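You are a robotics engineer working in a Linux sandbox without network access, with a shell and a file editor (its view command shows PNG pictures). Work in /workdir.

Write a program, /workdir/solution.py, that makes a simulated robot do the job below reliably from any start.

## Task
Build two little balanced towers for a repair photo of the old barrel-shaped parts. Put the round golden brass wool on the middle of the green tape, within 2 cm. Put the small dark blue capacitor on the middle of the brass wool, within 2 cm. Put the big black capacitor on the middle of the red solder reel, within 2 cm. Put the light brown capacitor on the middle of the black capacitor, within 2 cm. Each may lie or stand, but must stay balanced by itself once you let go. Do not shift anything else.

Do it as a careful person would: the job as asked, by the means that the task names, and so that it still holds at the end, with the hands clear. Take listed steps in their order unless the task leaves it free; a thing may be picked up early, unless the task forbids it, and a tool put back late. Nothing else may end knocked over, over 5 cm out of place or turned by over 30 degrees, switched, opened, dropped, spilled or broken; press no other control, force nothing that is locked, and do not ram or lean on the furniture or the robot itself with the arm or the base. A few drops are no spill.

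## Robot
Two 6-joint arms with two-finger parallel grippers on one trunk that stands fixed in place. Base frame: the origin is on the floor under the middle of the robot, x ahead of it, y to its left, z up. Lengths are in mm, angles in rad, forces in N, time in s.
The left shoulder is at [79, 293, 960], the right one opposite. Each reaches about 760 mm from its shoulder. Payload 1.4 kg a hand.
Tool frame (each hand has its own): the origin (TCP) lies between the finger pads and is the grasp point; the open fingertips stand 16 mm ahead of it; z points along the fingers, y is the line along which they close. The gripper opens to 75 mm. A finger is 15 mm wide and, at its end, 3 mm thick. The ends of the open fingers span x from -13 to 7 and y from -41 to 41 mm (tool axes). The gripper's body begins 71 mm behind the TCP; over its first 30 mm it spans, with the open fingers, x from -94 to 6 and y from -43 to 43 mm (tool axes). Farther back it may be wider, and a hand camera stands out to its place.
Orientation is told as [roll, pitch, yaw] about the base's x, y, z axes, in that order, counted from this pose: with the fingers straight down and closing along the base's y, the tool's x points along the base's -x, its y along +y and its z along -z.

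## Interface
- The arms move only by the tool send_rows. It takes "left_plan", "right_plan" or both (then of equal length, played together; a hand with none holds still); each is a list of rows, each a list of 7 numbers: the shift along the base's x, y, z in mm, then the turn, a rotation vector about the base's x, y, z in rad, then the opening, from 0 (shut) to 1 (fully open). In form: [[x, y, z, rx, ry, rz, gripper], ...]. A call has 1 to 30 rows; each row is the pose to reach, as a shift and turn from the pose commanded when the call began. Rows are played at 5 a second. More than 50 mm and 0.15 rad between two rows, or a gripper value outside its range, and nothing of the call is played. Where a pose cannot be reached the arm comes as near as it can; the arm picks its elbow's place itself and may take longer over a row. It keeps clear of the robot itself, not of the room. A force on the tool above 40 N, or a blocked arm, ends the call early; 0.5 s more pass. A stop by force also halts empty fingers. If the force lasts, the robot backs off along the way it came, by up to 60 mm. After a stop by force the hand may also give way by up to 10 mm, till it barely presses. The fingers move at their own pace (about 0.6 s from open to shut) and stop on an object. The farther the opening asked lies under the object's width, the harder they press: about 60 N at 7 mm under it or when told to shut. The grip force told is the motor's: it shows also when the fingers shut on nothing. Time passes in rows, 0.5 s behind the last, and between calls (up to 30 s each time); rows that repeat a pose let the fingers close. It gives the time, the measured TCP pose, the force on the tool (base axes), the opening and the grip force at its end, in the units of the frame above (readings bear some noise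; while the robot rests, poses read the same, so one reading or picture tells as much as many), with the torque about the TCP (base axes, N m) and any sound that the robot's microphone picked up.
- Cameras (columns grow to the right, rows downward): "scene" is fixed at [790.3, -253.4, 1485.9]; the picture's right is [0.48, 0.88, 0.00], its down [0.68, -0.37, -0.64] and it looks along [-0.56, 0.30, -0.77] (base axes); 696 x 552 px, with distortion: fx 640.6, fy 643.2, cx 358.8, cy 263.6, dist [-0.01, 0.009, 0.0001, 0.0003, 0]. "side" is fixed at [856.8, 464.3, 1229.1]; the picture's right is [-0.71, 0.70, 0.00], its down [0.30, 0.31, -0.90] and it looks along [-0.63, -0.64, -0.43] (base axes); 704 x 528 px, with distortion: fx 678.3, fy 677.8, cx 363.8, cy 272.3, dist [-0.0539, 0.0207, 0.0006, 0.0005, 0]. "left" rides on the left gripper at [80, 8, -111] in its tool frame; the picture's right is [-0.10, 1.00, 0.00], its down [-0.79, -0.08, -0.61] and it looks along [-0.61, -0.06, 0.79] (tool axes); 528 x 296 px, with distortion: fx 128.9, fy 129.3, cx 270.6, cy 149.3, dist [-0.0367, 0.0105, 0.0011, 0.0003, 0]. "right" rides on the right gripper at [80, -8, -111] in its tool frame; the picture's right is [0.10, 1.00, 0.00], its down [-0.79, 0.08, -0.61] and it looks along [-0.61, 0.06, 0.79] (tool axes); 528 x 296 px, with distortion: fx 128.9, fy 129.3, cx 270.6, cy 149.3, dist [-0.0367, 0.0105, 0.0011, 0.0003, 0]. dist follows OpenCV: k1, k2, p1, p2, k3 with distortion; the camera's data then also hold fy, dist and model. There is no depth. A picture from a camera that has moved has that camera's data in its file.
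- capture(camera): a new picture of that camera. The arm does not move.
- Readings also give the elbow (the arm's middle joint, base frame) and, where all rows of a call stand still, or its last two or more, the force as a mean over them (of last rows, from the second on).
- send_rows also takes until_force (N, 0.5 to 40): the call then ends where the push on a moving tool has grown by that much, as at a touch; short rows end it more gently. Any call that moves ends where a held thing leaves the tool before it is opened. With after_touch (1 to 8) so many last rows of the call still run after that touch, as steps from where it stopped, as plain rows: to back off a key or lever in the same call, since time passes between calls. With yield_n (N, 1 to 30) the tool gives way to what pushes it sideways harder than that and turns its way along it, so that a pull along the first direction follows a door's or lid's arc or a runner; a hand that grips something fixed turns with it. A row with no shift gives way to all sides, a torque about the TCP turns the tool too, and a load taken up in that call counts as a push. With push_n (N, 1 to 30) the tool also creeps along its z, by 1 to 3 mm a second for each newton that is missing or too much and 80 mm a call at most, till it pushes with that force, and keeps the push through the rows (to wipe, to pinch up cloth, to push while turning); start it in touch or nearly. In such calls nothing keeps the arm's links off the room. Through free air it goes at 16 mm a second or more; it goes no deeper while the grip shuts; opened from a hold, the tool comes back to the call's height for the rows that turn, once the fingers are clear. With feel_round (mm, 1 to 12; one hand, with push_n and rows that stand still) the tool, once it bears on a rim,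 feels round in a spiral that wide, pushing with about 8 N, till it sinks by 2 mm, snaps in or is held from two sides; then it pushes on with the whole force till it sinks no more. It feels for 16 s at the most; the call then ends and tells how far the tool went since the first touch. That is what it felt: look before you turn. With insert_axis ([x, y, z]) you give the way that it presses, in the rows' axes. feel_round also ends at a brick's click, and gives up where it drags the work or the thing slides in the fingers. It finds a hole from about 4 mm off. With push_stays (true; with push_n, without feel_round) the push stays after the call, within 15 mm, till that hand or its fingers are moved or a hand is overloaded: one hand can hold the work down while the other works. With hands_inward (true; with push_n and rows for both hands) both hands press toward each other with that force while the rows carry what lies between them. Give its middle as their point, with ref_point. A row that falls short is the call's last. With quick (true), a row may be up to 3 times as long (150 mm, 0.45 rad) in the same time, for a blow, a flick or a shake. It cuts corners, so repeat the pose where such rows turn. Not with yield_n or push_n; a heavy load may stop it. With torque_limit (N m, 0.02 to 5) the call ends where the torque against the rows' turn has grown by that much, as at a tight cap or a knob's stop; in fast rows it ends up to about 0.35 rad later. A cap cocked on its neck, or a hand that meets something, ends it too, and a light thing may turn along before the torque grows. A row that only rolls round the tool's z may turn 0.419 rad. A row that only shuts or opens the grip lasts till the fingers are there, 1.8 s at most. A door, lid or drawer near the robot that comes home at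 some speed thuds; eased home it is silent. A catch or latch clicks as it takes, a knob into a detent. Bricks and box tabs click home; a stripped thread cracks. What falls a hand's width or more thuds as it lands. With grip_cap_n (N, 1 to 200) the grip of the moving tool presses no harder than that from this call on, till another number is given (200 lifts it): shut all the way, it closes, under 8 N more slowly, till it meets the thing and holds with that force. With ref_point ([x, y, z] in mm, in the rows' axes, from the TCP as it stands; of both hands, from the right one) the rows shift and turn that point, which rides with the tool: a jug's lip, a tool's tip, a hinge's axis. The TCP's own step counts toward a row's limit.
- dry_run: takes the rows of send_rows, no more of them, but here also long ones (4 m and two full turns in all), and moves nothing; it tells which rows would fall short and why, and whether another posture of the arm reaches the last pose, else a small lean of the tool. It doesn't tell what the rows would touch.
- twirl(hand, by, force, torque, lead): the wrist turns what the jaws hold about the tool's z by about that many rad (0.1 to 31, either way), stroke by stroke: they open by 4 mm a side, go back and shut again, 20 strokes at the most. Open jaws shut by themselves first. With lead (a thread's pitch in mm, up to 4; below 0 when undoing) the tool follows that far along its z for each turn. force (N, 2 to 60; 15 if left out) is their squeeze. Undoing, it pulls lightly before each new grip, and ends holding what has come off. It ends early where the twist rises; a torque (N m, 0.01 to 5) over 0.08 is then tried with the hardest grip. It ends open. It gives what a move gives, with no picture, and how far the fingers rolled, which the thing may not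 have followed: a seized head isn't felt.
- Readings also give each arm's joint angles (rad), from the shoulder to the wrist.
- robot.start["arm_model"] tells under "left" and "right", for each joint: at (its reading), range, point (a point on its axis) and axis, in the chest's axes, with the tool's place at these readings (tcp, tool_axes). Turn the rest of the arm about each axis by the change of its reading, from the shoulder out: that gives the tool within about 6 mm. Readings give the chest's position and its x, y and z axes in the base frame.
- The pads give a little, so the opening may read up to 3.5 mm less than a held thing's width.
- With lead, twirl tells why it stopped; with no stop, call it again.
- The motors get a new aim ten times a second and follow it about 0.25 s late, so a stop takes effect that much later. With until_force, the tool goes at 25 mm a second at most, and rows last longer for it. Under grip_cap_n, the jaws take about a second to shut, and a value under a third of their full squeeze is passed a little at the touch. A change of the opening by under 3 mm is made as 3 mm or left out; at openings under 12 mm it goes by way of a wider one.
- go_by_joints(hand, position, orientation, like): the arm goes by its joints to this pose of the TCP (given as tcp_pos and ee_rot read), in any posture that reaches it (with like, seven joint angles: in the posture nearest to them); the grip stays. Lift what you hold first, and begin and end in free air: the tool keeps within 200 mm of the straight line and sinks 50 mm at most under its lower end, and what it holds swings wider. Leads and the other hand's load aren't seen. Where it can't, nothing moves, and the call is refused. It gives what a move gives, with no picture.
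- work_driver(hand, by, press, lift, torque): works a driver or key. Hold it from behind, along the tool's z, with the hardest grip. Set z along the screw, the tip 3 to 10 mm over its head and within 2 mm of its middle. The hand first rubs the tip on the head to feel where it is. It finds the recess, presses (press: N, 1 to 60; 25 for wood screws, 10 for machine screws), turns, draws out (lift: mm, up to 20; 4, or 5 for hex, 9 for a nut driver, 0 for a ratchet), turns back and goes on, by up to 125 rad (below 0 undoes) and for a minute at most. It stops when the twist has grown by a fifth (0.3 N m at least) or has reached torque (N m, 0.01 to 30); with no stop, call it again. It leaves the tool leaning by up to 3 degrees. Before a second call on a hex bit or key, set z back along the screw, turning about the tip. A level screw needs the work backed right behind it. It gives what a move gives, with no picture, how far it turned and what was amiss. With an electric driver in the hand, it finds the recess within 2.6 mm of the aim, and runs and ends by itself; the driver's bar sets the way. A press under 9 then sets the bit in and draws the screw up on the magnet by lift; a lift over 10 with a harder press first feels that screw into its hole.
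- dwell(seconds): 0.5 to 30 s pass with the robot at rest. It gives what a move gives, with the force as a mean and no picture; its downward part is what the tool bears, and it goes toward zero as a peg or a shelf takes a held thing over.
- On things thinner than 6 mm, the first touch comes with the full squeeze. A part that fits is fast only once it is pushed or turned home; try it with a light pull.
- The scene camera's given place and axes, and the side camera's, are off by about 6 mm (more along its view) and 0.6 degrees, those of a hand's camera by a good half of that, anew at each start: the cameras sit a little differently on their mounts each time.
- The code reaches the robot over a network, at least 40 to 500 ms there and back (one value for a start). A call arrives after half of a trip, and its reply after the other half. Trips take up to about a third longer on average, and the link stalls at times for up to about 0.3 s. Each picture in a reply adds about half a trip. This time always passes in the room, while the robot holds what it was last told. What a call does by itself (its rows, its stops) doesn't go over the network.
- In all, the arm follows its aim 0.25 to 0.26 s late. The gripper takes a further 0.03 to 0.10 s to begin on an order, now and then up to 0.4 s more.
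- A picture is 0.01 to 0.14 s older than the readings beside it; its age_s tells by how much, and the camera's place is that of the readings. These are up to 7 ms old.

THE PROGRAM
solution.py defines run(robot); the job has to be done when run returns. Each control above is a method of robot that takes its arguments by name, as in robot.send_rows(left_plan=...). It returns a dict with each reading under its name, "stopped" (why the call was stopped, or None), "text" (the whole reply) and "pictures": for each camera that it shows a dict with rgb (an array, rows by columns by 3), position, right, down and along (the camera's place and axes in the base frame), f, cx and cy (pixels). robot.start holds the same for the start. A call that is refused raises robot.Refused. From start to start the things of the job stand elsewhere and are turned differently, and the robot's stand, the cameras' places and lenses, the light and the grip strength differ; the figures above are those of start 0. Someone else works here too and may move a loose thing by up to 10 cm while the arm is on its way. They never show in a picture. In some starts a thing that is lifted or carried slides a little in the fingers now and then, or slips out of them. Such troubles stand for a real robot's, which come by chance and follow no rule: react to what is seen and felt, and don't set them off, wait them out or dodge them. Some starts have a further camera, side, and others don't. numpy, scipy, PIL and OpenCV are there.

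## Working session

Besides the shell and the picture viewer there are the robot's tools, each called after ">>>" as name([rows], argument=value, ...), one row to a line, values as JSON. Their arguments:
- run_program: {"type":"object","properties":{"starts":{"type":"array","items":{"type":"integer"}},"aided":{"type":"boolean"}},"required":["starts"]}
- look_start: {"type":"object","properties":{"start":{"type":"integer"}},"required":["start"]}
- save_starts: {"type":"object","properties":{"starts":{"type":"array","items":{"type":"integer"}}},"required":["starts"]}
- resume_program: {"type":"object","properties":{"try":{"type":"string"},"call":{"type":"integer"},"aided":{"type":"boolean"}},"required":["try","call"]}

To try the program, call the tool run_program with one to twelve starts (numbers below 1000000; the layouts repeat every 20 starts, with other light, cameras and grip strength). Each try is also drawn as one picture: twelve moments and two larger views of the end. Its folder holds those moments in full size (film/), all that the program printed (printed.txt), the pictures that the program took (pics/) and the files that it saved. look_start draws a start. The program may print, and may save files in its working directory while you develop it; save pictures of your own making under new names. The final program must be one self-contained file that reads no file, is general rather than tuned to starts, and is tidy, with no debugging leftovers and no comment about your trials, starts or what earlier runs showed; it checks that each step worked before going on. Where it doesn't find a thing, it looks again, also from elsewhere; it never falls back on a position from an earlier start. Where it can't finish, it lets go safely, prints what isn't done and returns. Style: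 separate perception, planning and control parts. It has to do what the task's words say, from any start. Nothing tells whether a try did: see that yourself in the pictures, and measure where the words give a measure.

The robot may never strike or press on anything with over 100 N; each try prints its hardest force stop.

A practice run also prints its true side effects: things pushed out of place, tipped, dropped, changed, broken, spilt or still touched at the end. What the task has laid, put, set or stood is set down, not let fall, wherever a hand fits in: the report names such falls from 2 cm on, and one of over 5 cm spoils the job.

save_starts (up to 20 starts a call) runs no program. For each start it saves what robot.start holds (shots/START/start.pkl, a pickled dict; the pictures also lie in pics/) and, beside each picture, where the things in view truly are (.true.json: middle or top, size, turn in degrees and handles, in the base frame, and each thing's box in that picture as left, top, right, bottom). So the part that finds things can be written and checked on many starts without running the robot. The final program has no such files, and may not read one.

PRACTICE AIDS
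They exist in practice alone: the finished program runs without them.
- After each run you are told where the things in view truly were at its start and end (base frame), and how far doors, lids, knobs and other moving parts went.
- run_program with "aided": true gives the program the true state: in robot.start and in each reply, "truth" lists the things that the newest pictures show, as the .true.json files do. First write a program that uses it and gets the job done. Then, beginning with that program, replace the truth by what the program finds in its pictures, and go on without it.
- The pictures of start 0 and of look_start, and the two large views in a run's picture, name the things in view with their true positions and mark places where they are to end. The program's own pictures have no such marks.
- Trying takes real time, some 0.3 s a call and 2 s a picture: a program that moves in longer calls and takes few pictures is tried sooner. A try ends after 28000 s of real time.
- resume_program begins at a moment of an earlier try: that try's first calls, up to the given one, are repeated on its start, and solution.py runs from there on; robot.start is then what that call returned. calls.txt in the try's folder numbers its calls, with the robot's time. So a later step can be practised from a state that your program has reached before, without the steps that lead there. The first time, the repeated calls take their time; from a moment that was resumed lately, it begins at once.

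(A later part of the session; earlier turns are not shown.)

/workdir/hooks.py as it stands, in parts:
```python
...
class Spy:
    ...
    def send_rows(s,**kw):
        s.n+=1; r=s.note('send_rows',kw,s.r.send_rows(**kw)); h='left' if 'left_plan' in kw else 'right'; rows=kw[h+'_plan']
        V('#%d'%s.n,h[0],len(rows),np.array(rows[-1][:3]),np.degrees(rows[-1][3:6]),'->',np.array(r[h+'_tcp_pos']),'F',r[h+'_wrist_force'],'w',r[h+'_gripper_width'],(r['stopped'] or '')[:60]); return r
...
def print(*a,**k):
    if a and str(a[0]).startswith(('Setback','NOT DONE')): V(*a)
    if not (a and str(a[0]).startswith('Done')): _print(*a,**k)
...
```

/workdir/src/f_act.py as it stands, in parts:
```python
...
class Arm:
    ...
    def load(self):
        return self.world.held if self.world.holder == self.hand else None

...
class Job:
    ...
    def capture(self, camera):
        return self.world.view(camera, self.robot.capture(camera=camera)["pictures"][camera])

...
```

View /workdir/runs/026_start215/film.png

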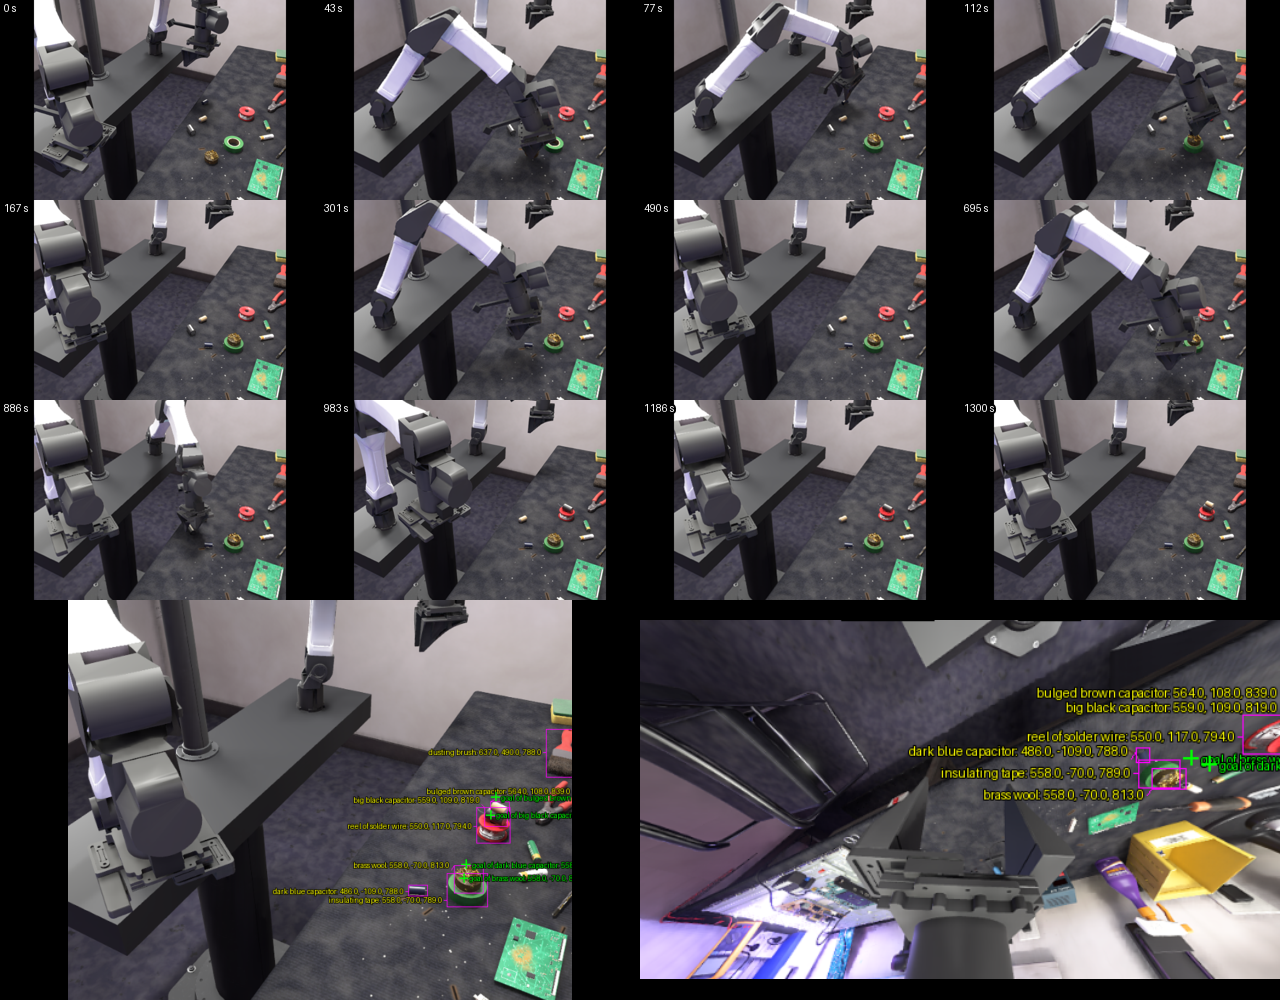

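```bash
cd /workdir; ls runs/026_start215/pics | grep png | sed 's/.png//' | tr '\n' ' '
```

```text
000_left 000_right 000_scene 000_side 003_left 005_right 006_scene 009_right 011_right 014_right 026_right 029_right 031_right 038_right 042_right 046_scene 050_right 052_right 055_right 067_right 071_right 075_right 082_right 086_right 089_scene 093_right 096_scene 099_right 101_scene 104_right 106_scene 107_side 111_right 113_scene 114_side 119_scene 120_side 125_right 128_right 130_right 134_right 136_scene 137_side 141_scene 142_side 146_right 150_left 153_right 156_right 159_right 161_scene 162_side 166_scene 167_side 171_right 174_left 176_left 178_left 189_left 191_left 194_left 199_left 202_left 205_scene 206_side 210_scene 211_side 215_right 218_left 222_right 224_right 227_left 231_right 234_left 239_left 241_left 243_left 255_left 257_left 259_left 266_left 269_left 271_scene 
```

```bash
cd /workdir && cat > sheet.py <<'E'
import sys,cv2,numpy as np
d=sys.argv[1]; ims=[]
for n in sys.argv[2:]:
    im=cv2.imread(f'{d}/pics/{n}.png')[50:220,170:370]; im=(255*(im/255.)**0.7).astype(np.uint8)
    im=cv2.resize(im,None,fx=1.8,fy=1.8,interpolation=cv2.INTER_CUBIC); cv2.putText(im,n,(5,20),0,0.6,(0,255,255),2); ims.append(im)
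while len(ims)%4: ims.append(ims[0]*0)
cv2.imwrite('v/m.png',np.vstack([np.hstack(ims[i:i+4]) for i in range(0,len(ims),4)]))
E
python3 sheet.py runs/026_start215 055_right 067_right 071_right 075_right 082_right 086_right 093_right 099_right 104_right 111_right 125_right 134_right
```

```text
(no output)
```

View /workdir/v/m.png

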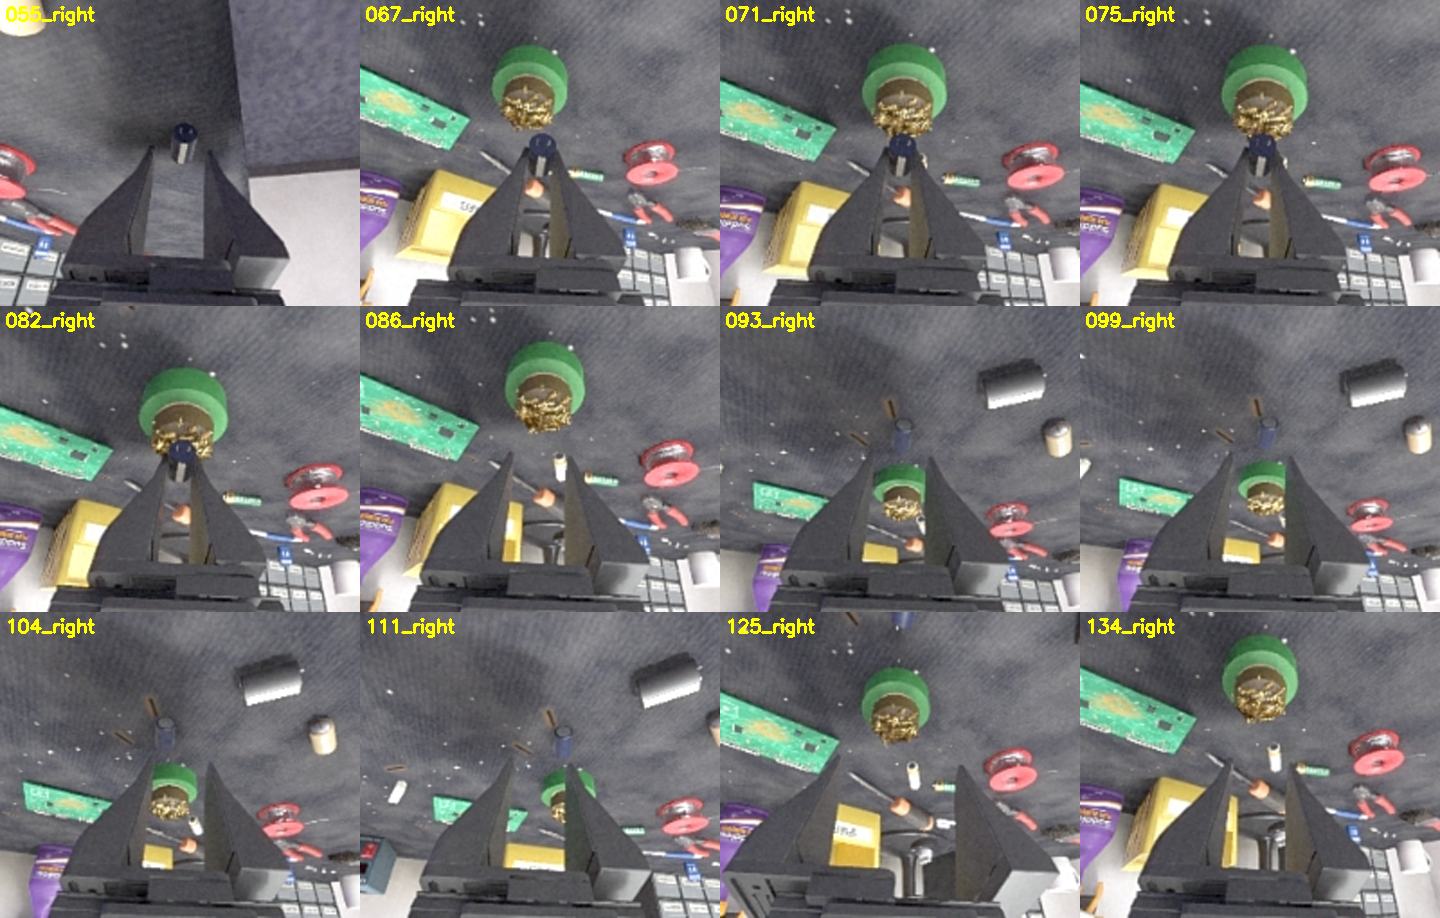

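```bash
cd /workdir && grep -n capture runs/026_start215/calls.txt | sed -n '15,21p'; cat > solution.py <<'E'
import numpy as np
def show(tag,r):
    T={t['name']:t for t in r.get('truth') or []}
    print(tag,r.get('right_tcp_pos'),r.get('right_ee_rot'),r.get('right_gripper_width'),r.get('right_wrist_force'),r.get('stopped'))
    for n in('dark blue capacitor','brass wool'):
        if n in T: print('    ',n,{k:T[n][k] for k in('centre','yaw','tilt','foot_top_z')})
def run(robot):
    show('start',robot.start); show('rest',robot.dwell(seconds=.5)); show('pic',robot.capture(camera='right')); robot.capture(camera='scene')
    show('open',robot.send_rows(right_plan=[[0]*6+[34/75]]*3,grip_cap_n=20)); show('pic',robot.capture(camera='right'))
    show('rise',robot.send_rows(right_plan=[[0,0,z,0,0,0,34/75] for z in(14,24,33,42,52)])); show('pic',robot.capture(camera='right'))
E
```

```text
44:44 82.2 s capture
54:54 99.2 s capture
57:57 103.2 s capture
60:60 107.0 s capture
66:66 115.5 s capture
69:69 120.6 s capture
71:71 126.3 s capture
```

>>> resume_program(try="026_start215", call=66, aided=true)

```text
start 215: the program ran to its end; ended at 121 s after 7 calls; force stops 0; side effects: none; picture: runs/027_start215/film.png
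truly, at the start (base frame, mm): brass wool middle [513.0, -159.0, 794.0], turned 93.0 degrees; insulating tape middle [558.0, -70.0, 789.0], turned 123.0 degrees; dark blue capacitor middle [390.0, 115.0, 788.0], turned 67.0 degrees; big black capacitor middle [406.0, -68.0, 791.0], turned -43.0 degrees; reel of solder wire middle [550.0, 117.0, 794.0], turned 95.0 degrees; bulged brown capacitor middle [421.0, 8.0, 789.0], turned -118.0 degrees; green penlight cell middle [640.0, 80.0, 787.0], turned -66.0 degrees; white penlight cell middle [648.0, 18.0, 787.0], turned -138.0 degrees; pliers middle [647.0, 261.0, 788.0], turned -106.0 degrees; test socket switch middle [370.0, -750.0, 690.0], turned to 12.0 degrees (shut -12.0, open 12.0); spare cord plug middle [525.0, -754.0, 787.0], turned -90.0 degrees; brass spring middle [407.0, -852.0, 805.0], turned 118.0 degrees
truly, at the end (base frame, mm): brass wool middle [558.0, -70.0, 813.0], turned 92.0 degrees; insulating tape middle [558.0, -70.0, 789.0], turned 123.0 degrees; dark blue capacitor middle [491.0, -121.0, 788.0], turned -140.0 degrees; big black capacitor middle [406.0, -68.0, 791.0], turned -43.0 degrees; reel of solder wire middle [550.0, 117.0, 794.0], turned 95.0 degrees; bulged brown capacitor middle [421.0, 8.0, 789.0], turned -118.0 degrees; white penlight cell middle [648.0, 18.0, 787.0], turned -138.0 degrees; green timing board middle [680.0, -160.0, 785.0], turned -90.0 degrees; green penlight cell middle [640.0, 80.0, 787.0], turned -66.0 degrees; cross screwdriver middle [725.0, 35.0, 795.0], turned -107.0 degrees; cement resistor middle [650.0, -270.0, 784.0], turned -20.0 degrees; pliers middle [647.0, 261.0, 788.0], turned -106.0 degrees; yellow parts bin middle [915.0, -20.0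, 842.0], turned -90.0 degrees; soldering iron cord middle [713.0, -421.0, 786.0]; flux remover spray middle [930.0, -160.0, 892.0], turned -90.0 degrees; flux remover spray trigger middle [930.0, -130.0, 960.0], turned to -0.0 degrees (shut 0.0, open 20.0)
truly, parts that move: test socket switch turns from -12 (shut) to 12 (open) degrees: 12 at the start, 12 to 12 on the way, 12 at the end; soldering station switch turns from -12 (shut) to 12 (open) degrees: -12 at the start, -12 to -12 on the way, -12 at the end; temperature dial turns from -120 (shut) to 120 (open) degrees: -120 at the start, -120 to -120 on the way, -120 at the end; flux remover spray trigger turns from 0 (shut) to 20 (open) degrees: -0 at the start, -0 to -0 on the way, -0 at the end
start [550.8, -65.0, 855.6] [0.041, -0.524, 0.431] 15.3 [-1.2, -1.1, 1.1] None
     dark blue capacitor {'centre': [551.0, -74.0, 836.0], 'yaw': 29.0, 'tilt': 1, 'foot_top_z': [828.0, 844.0]}
     brass wool {'centre': [558.0, -70.0, 813.0], 'yaw': 92.0, 'tilt': 0, 'foot_top_z': [799.0, 828.0]}
rest [550.8, -65.0, 855.6] [0.041, -0.524, 0.431] 15.3 [-0.7, -1.1, 0.8] None
     dark blue capacitor {'centre': [551.0, -74.0, 836.0], 'yaw': 29.0, 'tilt': 1, 'foot_top_z': [828.0, 844.0]}
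     brass wool {'centre': [558.0, -70.0, 813.0], 'yaw': 92.0, 'tilt': 0, 'foot_top_z': [799.0, 828.0]}
pic None None None None None
     dark blue capacitor {'centre': [551.0, -74.0, 836.0], 'yaw': 29.0, 'tilt': 1, 'foot_top_z': [828.0, 844.0]}
     brass wool {'centre': [558.0, -70.0, 813.0], 'yaw': 92.0, 'tilt': 0, 'foot_top_z': [799.0, 828.0]}
open [550.1, -65.5, 853.6] [0.04, -0.52, 0.429] 34.3 [0.7, 1.0, 0.6] None
     dark blue capacitor {'centre': [491.0, -121.0, 788.0], 'yaw': -140.0, 'tilt': 180, 'foot_top_z': [780.0, 796.0]}
     brass wool {'centre': [558.0, -70.0, 813.0], 'yaw': 92.0, 'tilt': 0, 'foot_top_z': [799.0, 828.0]}
pic None None None None None
     dark blue capacitor {'centre': [491.0, -121.0, 788.0], 'yaw': -140.0, 'tilt': 180, 'foot_top_z': [780.0, 796.0]}
     brass wool {'centre': [558.0, -70.0, 813.0], 'yaw': 92.0, 'tilt': 0, 'foot_top_z': [799.0, 828.0]}
rise [545.6, -67.5, 888.9] [0.039, -0.487, 0.433] 34.3 [2.3, 1.4, -1.9] None
     dark blue capacitor {'centre': [491.0, -121.0, 788.0], 'yaw': -140.0, 'tilt': 180, 'foot_top_z': [780.0, 796.0]}
     brass wool {'centre': [558.0, -70.0, 813.0], 'yaw': 92.0, 'tilt': 0, 'foot_top_z': [799.0, 828.0]}
pic None None None None None
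     dark blue capacitor {'centre': [491.0, -121.0, 788.0], 'yaw': -140.0, 'tilt': 180, 'foot_top_z': [780.0, 796.0]}
     brass wool {'centre': [558.0, -70.0, 813.0], 'yaw': 92.0, 'tilt': 0, 'foot_top_z': [799.0, 828.0]}
```

```bash
cd /workdir && cat > solution.py <<'E'
import numpy as np
def show(tag,robot,r):
    T={t['name']:t for t in robot.capture(camera='right').get('truth') or []}; t=T.get('dark blue capacitor')
    print(tag,r.get('right_tcp_pos'),r.get('right_gripper_width'),r.get('right_grasp_force'),r.get('right_wrist_force'),t and [t[k] for k in('centre','yaw','tilt','foot_top_z')],r.get('sounds') or r.get('sound'))
def run(robot):
    for w in(12,15,18.5,22,26,34):
        show('open %s'%w,robot,robot.send_rows(right_plan=[[0]*6+[w/75]],grip_cap_n=20))
E
```

```text
(no output)
```

>>> resume_program(try="026_start215", call=66, aided=true)

```text
start 215: the program ran to its end; ended at 124 s after 12 calls; force stops 0; side effects: none; picture: runs/028_start215/film.png
truly, at the start (base frame, mm): brass wool middle [513.0, -159.0, 794.0], turned 93.0 degrees; insulating tape middle [558.0, -70.0, 789.0], turned 123.0 degrees; dark blue capacitor middle [390.0, 115.0, 788.0], turned 67.0 degrees; big black capacitor middle [406.0, -68.0, 791.0], turned -43.0 degrees; reel of solder wire middle [550.0, 117.0, 794.0], turned 95.0 degrees; bulged brown capacitor middle [421.0, 8.0, 789.0], turned -118.0 degrees; green penlight cell middle [640.0, 80.0, 787.0], turned -66.0 degrees; white penlight cell middle [648.0, 18.0, 787.0], turned -138.0 degrees; pliers middle [647.0, 261.0, 788.0], turned -106.0 degrees; test socket switch middle [370.0, -750.0, 690.0], turned to 12.0 degrees (shut -12.0, open 12.0); spare cord plug middle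 [525.0, -754.0, 787.0], turned -90.0 degrees; brass spring middle [407.0, -852.0, 805.0], turned 118.0 degrees
truly, at the end (base frame, mm): brass wool middle [558.0, -70.0, 813.0], turned 92.0 degrees; insulating tape middle [558.0, -70.0, 789.0], turned 123.0 degrees; dark blue capacitor middle [535.0, -118.0, 788.0], turned -69.0 degrees; big black capacitor middle [406.0, -68.0, 791.0], turned -43.0 degrees; reel of solder wire middle [550.0, 117.0, 794.0], turned 95.0 degrees; bulged brown capacitor middle [421.0, 8.0, 789.0], turned -118.0 degrees; white penlight cell middle [648.0, 18.0, 787.0], turned -138.0 degrees; green timing board middle [680.0, -160.0, 785.0], turned -90.0 degrees; green penlight cell middle [640.0, 80.0, 787.0], turned -66.0 degrees; cross screwdriver middle [725.0, 35.0, 795.0], turned -107.0 degrees; cement resistor middle [650.0, -270.0, 784.0], turned -20.0 degrees; pliers middle [647.0, 261.0, 788.0], turned -106.0 degrees; yellow parts bin middle [915.0, -20.0, 842.0], turned -90.0 degrees; soldering iron cord middle [713.0, -421.0, 786.0]; flux brush middle [735.0, 250.0, 788.0], turned -77.0 degrees; flux remover spray middle [930.0, -160.0, 892.0], turned -90.0 degrees
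truly, parts that move: test socket switch turns from -12 (shut) to 12 (open) degrees: 12 at the start, 12 to 12 on the way, 12 at the end
open 12 [550.6, -64.9, 855.7] 15.3 15.8 [-0.6, -0.5, 2.0] [[551.0, -74.0, 836.0], 29.0, 1, [828.0, 844.0]] None
open 15 [550.4, -65.1, 855.6] 14.8 59.0 [-4.1, -2.0, -0.3] [[551.0, -74.0, 836.0], 30.0, 1, [828.0, 844.0]] None
open 18.5 [550.0, -65.1, 853.5] 19.0 0.2 [-1.2, 0.3, 1.3] [[535.0, -118.0, 788.0], -69.0, 90, [780.0, 796.0]] None
open 22 [549.9, -65.1, 853.4] 21.8 0.1 [-2.8, -1.1, 0.9] [[535.0, -118.0, 788.0], -69.0, 90, [780.0, 796.0]] None
open 26 [549.8, -65.4, 853.3] 26.0 0.0 [-2.7, -1.3, 0.2] [[535.0, -118.0, 788.0], -69.0, 90, [780.0, 796.0]] None
open 34 [549.6, -65.1, 853.2] 33.8 0.1 [-2.8, -0.6, 1.0] [[535.0, -118.0, 788.0], -69.0, 90, [780.0, 796.0]] None
```

```bash
cd /workdir && cat > t_wtop.py <<'E'
import glob,pickle,numpy as np
out=[]
for d in sorted(glob.glob('runs/0[0-2]*_*')):
    try: L=pickle.load(open(d+'/log.pkl','rb'))
    except Exception: continue
    if isinstance(L,tuple): L=L[0]
    T={}
    try:
        for e in L:
            for t in e[2].get('truth') or []: T[t['name']]=t
        b,w=T['dark blue capacitor'],T['brass wool']
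    except Exception: continue
    if b['centre'][2]<820 or w['centre'][2]<805: continue
    yb,yw=np.radians(b['yaw']),np.radians(w['yaw'])
    c=np.array(b['centre'][:2])+1.7*np.array([np.cos(yb),np.sin(yb)])*(b['tilt']!=90)-w['centre'][:2]
    R=lambda a:np.array([[np.cos(a),-np.sin(a)],[np.sin(a),np.cos(a)]])
    out.append((np.linalg.norm(c),d[5:],(c@R(yw)).round(1).tolist(),'along/side',(c@R(yb)).round(1).tolist(),'z',b['centre'][2],'tilt',b['tilt'],b['foot_top_z']))
for o in sorted(out,reverse=True)[:14]: print('%.1f'%o[0],*o[1:])
print(len(out),np.mean([o[2] for o in out],0),np.std([o[2] for o in out],0),'along/side sd',np.std([o[4] for o in out],0))
print(w)
E
python3 t_wtop.py
```

```text
5.1 023_start20 [1.8, -4.8] along/side [-4.6, 2.1] z 842.0 tilt 90 [828.0, 856.0]
5.1 017_start28 [5.1, -0.1] along/side [-4.8, -1.8] z 836.0 tilt 0 [828.0, 844.0]
4.9 012_start8 [-4.6, 1.5] along/side [4.8, 0.5] z 836.0 tilt 0 [828.0, 844.0]
4.8 011_start1 [4.8, 0.9] along/side [4.8, 0.6] z 836.0 tilt 0 [828.0, 844.0]
4.5 010_start1 [4.5, -0.8] along/side [4.5, -0.2] z 836.0 tilt 0 [828.0, 844.0]
4.5 021_start34 [-4.3, 1.5] along/side [4.5, -0.3] z 836.0 tilt 0 [828.0, 844.0]
4.4 012_start6 [-0.0, -4.4] along/side [-4.3, 1.1] z 836.0 tilt 0 [828.0, 844.0]
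4.4 014_start19 [3.8, -2.2] along/side [3.6, 2.5] z 836.0 tilt 0 [828.0, 844.0]
3.9 012_start2 [-3.6, -1.4] along/side [3.8, 0.7] z 836.0 tilt 0 [828.0, 844.0]
3.9 015_start23 [0.9, 3.8] along/side [3.8, -0.8] z 836.0 tilt 0 [828.0, 844.0]
3.7 014_start2 [-3.2, 1.9] along/side [3.5, -1.3] z 836.0 tilt 0 [828.0, 844.0]
3.7 013_start10 [-3.5, 1.2] along/side [2.3, 2.9] z 836.0 tilt 0 [828.0, 844.0]
3.7 025_start35 [-0.2, 3.7] along/side [-3.6, 0.9] z 836.0 tilt 0 [828.0, 844.0]
3.7 025_start36 [-3.4, -1.5] along/side [3.4, 1.5] z 836.0 tilt 0 [828.0, 844.0]
44 [-0.10681818 -0.06818182] [2.31461736 2.05246777] along/side sd [2.70078042 1.26982421]
{'name': 'brass wool', 'centre': [605.0, -181.0, 813.0], 'size': [48.0, 46.0, 29.0], 'yaw': 131.0, 'tilt': 0, 'foot_top_z': [799.0, 828.0]}
```

```bash
cd /workdir && for d in runs/01[678]_* runs/02[15]_*; do grep -h "laid blue est" $d/verb.txt | sed "s|^ *laid blue|${d#runs/}|; s/ known.*//"; done; cat > solution.py <<'E'
import numpy as np
DIR=np.radians(25+180)
def look(robot):
    T={t['name']:t for t in robot.capture(camera='right').get('truth') or []}; b,w=T.get('dark blue capacitor'),T['brass wool']
    if not b: return None
    y=np.radians(b['yaw']); return np.array(b['centre'],float)+[1.7*np.cos(y),1.7*np.sin(y),0]-w['centre'],b['tilt']
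def run(robot):
    S=lambda rows,g:robot.send_rows(right_plan=[[*map(float,r),0,0,0,g/75] for r in rows],grip_cap_n=20)
    def go(goal):
        S([[0,0,12],[0,0,20]],0)
        for _ in range(4):
            e=np.append(goal-look(robot)[0][:2],0)
            if np.linalg.norm(e)<1: break
            S([e,e],0)
        for _ in range(12):
            o=look(robot)[0]
            if o[2]<23.5: break
            e=np.append(goal-o[:2],0)*.5; S([e+[0,0,-max(2,(o[2]-23)*.6)]],0)
    for ang,r in PLAN:
        go(r*np.array([np.cos(np.radians(ang)),np.sin(np.radians(ang))])); a=look(robot)
        S([[0,0,0]]*3,24); b=look(robot); print(ang,r,np.round(a[0],1),'%.1f'%np.linalg.norm(a[0][:2]),a[1],'->',b and np.round(b[0],1),b and b[1])
        if not b or b[0][2]<20: return
        S([[0,0,0]]*3,0)
PLAN=[(a,4.5) for a in(25,115,205,295)]+[(a,6) for a in(25,115,295)]+[(a,7.5) for a in(25,115,295)]+[(a,9) for a in(25,115,295)]
E
```

```text
016_start20 est [2.6 1.3 0.1] true [-0.4  1.6  0.3] tilt 0 roll -0
016_start22 est [-2.6 -0.3 -0. ] true [-0.5 -0.6  0.3] tilt 0 roll 0
016_start25 est [0.2 0.6 0. ] true [ 1.7 -0.   0.3] tilt 0 roll 0
016_start26 est [ 0.4 -0.9  0.5] true [ 1.7 -2.3  0.3] tilt 0 roll 0
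017_start27 est [ 2.9 -0.3  0.1] true [-1.3 -1.3  0.3] tilt 0 roll 0
017_start28 est [-4.  -1.1  0.1] true [-4.7 -1.9  0.3] tilt 0 roll -0
017_start29 est [2.1 0.8 0.1] true [ 0.4 -0.9  0.3] tilt 0 roll -0
018_start30 est [ 3.4 -0.8  0.2] true [ 0.9 -2.5  0.3] tilt 45 roll 45
018_start31 est [-1.1  0.   0.5] true [ 4.8 -0.6  0.3] tilt 90 roll -45
018_start32 est [ 0.  -0.7  0.4] true [1.7 0.  0.3] tilt 45 roll -45
021_start20 est [ 0.3  0.1 -0. ] true [-0.3  0.1  0.3] tilt 0 roll 0
021_start33 est [-3.  -0.7  0.2] true [-0.1 -2.3  0.3] tilt 0 roll 0
021_start34 est [-1.7  0.5  0.1] true [-4.5  0.2  0.3] tilt 0 roll 0
025_start33 est [-1.4 -0.6  0. ] true [ 1.1 -1.5  0.3] tilt 0 roll 0
025_start35 est [-4.7  1.1  0.1] true [-3.6  0.9  0.3] tilt 0 roll -0
025_start36 est [-3.8 -1.8  0.3] true [-3.3 -1.5  0.3] tilt 0 roll -0
025_start37 est [ 1.5 -1.6  0. ] true [ 1.4 -2.   0.3] tilt 0 roll -0
```

>>> resume_program(try="026_start215", call=66, aided=true)

```text
start 215: the program ran to its end; ended at 250 s after 206 calls; force stops 0; side effects: brass wool is still touched; picture: runs/029_start215/film.png
truly, at the start (base frame, mm): brass wool middle [513.0, -159.0, 794.0], turned 93.0 degrees; insulating tape middle [558.0, -70.0, 789.0], turned 123.0 degrees; dark blue capacitor middle [390.0, 115.0, 788.0], turned 67.0 degrees; big black capacitor middle [406.0, -68.0, 791.0], turned -43.0 degrees; reel of solder wire middle [550.0, 117.0, 794.0], turned 95.0 degrees; bulged brown capacitor middle [421.0, 8.0, 789.0], turned -118.0 degrees; green penlight cell middle [640.0, 80.0, 787.0], turned -66.0 degrees; white penlight cell middle [648.0, 18.0, 787.0], turned -138.0 degrees; pliers middle [647.0, 261.0, 788.0], turned -106.0 degrees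; test socket switch middle [370.0, -750.0, 690.0], turned to 12.0 degrees (shut -12.0, open 12.0); spare cord plug middle [525.0, -754.0, 787.0], turned -90.0 degrees; brass spring middle [407.0, -852.0, 805.0], turned 118.0 degrees
truly, at the end (base frame, mm): brass wool middle [541.0, -82.0, 813.0], turned 96.0 degrees; insulating tape middle [558.0, -71.0, 789.0], turned 123.0 degrees; dark blue capacitor middle [502.0, -30.0, 788.0], turned 177.0 degrees; big black capacitor middle [406.0, -68.0, 791.0], turned -43.0 degrees; reel of solder wire middle [550.0, 117.0, 794.0], turned 95.0 degrees; bulged brown capacitor middle [421.0, 8.0, 789.0], turned -118.0 degrees; white penlight cell middle [648.0, 18.0, 787.0], turned -138.0 degrees; green timing board middle [680.0, -160.0, 785.0], turned -90.0 degrees; green penlight cell middle [640.0, 80.0, 787.0], turned -66.0 degrees; cross screwdriver middle [725.0, 35.0, 795.0], turned -107.0 degrees; cement resistor middle [650.0, -270.0, 784.0], turned -20.0 degrees; pliers middle [647.0, 261.0, 788.0], turned -106.0 degrees; yellow parts bin middle [915.0, -20.0, 842.0], turned -90.0 degrees; flux brush middle [735.0, 250.0, 788.0], turned -77.0 degrees; flux remover spray middle [930.0, -160.0, 892.0], turned -90.0 degrees; desk fan speed dial middle [850.0, 200.0, 827.0], turned to 0.0 degrees (shut 0.0, open 120.0)
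truly, parts that move: test socket switch turns from -12 (shut) to 12 (open) degrees: 12 at the start, 12 to 12 on the way, 12 at the end; flux remover spray trigger turns from 0 (shut) to 20 (open) degrees: -0 at the start, -0 to -0 on the way, -0 at the end; desk fan speed dial turns from 0 (shut) to 120 (open) degrees: 0 at the start, 0 to 0 on the way, 0 at the end
25 4.5 [ 5.5  1.8 23. ] 5.8 1 -> [ 5.5  1.8 23. ] 0
115 4.5 [-0.5  5.8 24. ] 5.9 1 -> [-1.5  6.8 23. ] 0
205 4.5 [-1.5 -1.2 23. ] 1.9 2 -> [-1.5 -0.2 23. ] 0
295 4.5 [ 3.5 -4.2 23. ] 5.4 1 -> [ 3.4 -3.1 23. ] 0
25 6 [ 5.4  3.9 22. ] 6.7 1 -> [ 5.4  3.9 23. ] 0
115 6 [-1.5  7.8 22. ] 8.0 2 -> [-0.5  6.8 23. ] 0
295 6 [ 3.5 -5.2 23. ] 6.3 1 -> [ 3.5 -4.2 23. ] 0
25 7.5 [ 6.5  4.8 22. ] 8.1 1 -> [ 6.5  4.8 23. ] 0
115 7.5 [-1.5  8.8 23. ] 8.9 1 -> [-40.7  52.1 -25. ] 0
```

```bash
cd /workdir; cp old/solution_026.py solution.py; for d in runs/01[678]_* runs/02[15]_*; do grep -h "let go blue est" $d/verb.txt | sed "s|^ *let go blue|${d#runs/}|; s/ call.*//"; done; cat rp.py; cat t_hold.py | head -40
```

```text
016_start20 est [ 1.   1.3 -1. ] true [-0.4  1.6  0.3] tilt 0 held [-2.3  0.  13.2]
016_start22 est [-2.  -0.2 -2.1] true [-0.5 -0.6  0.3] tilt 0 held [-5.8  0.  13.5]
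016_start25 est [-1.1 -0.5 -2.6] true [ 1.7 -0.   0.3] tilt 0 held [-3.8  0.  12.4]
016_start26 est [ 0.2 -0.9  0.9] true [ 1.7 -2.3  0.3] tilt 0 held [-0.5  0.  12.5]
017_start27 est [ 2.3 -0.8  0.9] true [-1.3 -1.3  0.3] tilt 0 held [-1.6  0.  12. ]
017_start28 est [-4.8 -0.2  0.8] true [-4.7 -1.9  0.3] tilt 0 held [-1.7  0.  10. ]
017_start29 est [-2.3  0.2  1.5] true [ 0.4 -0.9  0.3] tilt 0 held [-1.9  0.  10.8]
018_start30 est [-0.2 -0.9  1.9] true [ 0.9 -2.5  0.3] tilt 45 held [-0.6  0.  12.5]
018_start31 est [-1.  -0.1  1. ] true [ 4.8 -0.6  0.3] tilt 90 held [-2.   0.  11.7]
018_start32 est [-0.  -0.1  3.3] true [1.7 0.  0.3] tilt 45 held [-1.4  0.  12.7]
021_start20 est [ 1.5 -0.3 -0.9] true [-0.3  0.1  0.3] tilt 0 held [-2.1  0.  13.6]
021_start33 est [-2.7 -0.7 -0.5] true [-0.1 -2.3  0.3] tilt 0 held [-1.1  0.  11. ]
021_start34 est [ 0.6 -0.2 -0.5] true [-4.5  0.2  0.3] tilt 0 held [2.8 0.  9.6]
025_start33 est [-1.2 -0.6  0.6] true [ 1.1 -1.5  0.3] tilt 0 held [-6.2  0.  11.8]
025_start35 est [-4.8  1.1 -1.4] true [-3.6  0.9  0.3] tilt 0 held [-3.4  0.  13.7]
025_start36 est [-6.  -0.8  0.1] true [-3.3 -1.5  0.3] tilt 0 held [-4.   0.  12.5]
025_start37 est [-1.2 -0.7 -2.9] true [ 1.4 -2.   0.3] tilt 0 held [-0.9  0.  10.5]
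import sys,glob,pickle,json; sys.path.insert(0,'src')
from dev import SH,picfiles
import d_world
from d_world import *
np.set_printoptions(precision=1,suppress=True,linewidth=200)
def tc(T,n):
    t=T.get(SH[n])
    if not t: return None
    c=np.array(t['centre'],float); y=np.radians(t['yaw']); o={'reel':(-10.5,-7.5),'black':(2,0),'blue':(1.7,0)}.get(n,(0,0))
    return c+turn(UP,y)@[*o,{'tape':.5,'wool':-2.3}.get(n,0)]
class Run:
    def __init__(s,d):
        s.d=d; s.L,s.EV=pickle.load(open(d+'/log.pkl','rb')); s.PF=picfiles(d); s.T=[]; T={}
        for k,kw,r in s.L:
            T=dict(T); T.update({t['name']:t for t in r.get('truth') or []}); s.T.append(T)
    def pic(s,i,cam):
        f=s.PF[i] if i else f'{s.d}/pics/000_{cam}.png'
        return dict(s.L[i][2]['pictures'][cam],rgb=cv2.imread(f)[...,::-1].copy())
    def play(s,before=None,after=None):
        w=None; v=None
        for e in s.EV:
            name,a,i,m=e
            if w is None: w=World(s.L[0][2])
            if before and before(s,w,v,e): continue
            r=None
            if name=='follow':
                if i: w.follow(a[0],s.L[i][2])
            elif name=='view': w.mounts={h:Pose(*p) for h,p in m.items()}; v=w.view(a[0],s.pic(i,a[0]))
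            elif name in('observe','recognises','recover'): r=getattr(w,name)(v,*a[1:])
            elif hasattr(w,name): getattr(w,name)(*a)
            if after: after(s,w,v,e,r)
from rp import *
ims=[]
for d in sorted(glob.glob(sys.argv[1])):
    R=Run(d); cur=None
    for name,a,i,m in R.EV:
        if name=='take': cur=a; row=[]
        if name=='view' and cur and a[0]==cur[0] and len(row)<3:
            im=R.pic(i,a[0])['rgb'][105:175,245:297]; row.append((255*(im/255.)**0.6).astype(np.uint8))
        if name=='let_go':
            if cur[1]!='wool' and len(row)==3: ims.append(cv2.resize(np.hstack([row[0],row[2],row[0][:,:3]*0]),None,fx=2.2,fy=2.2,interpolation=cv2.INTER_CUBIC))
            cur=None
while len(ims)%6: ims.append(ims[0]*0)
cv2.imwrite('v/m.png',np.vstack([np.hstack(ims[i:i+6]) for i in range(0,len(ims),6)])[...,::-1])
```

```bash
cd /workdir; ls; wc -l src/*.py solution.py; cmp solution.py old/solution_026.py && echo same
```

```text
build.py
cand_scene_0.pkl
cand_scene_30.pkl
crop.py
dev.py
e1.py
e2.py
e3.py
e4.py
ed.py
exp5.py
explib.py
f1.pkl
f2.pkl
hooks.py
o1.txt
o2.txt
old
pics
rp.py
runs
sheet.py
shots
solution.py
src
start0
starts.txt
summ.sh
t_anchor.py
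t_app.py
t_cam.py
t_cv.py
t_drift.py
t_fall.py
t_false.py
t_find.py
t_fs.py
t_fs2.py
t_glare.py
t_hold.py
t_hq.py
t_j.py
t_j2.py
t_lag.py
t_lag3.py
t_low.py
t_low2.py
t_map.py
t_open.py
t_rel.py
t_rel2.sh
t_slide.py
t_smoke.py
t_tmp.py
t_wool.py
t_wtop.py
v
x_drop.py
x_flop.py
x_resume.py
x_slip.py
x_touch.py
   253 src/a_head.py
   313 src/b_see.py
   167 src/c_find.py
   284 src/d_world.py
   234 src/e_plan.py
   395 src/f_act.py
  1645 solution.py
  3291 total
same
```

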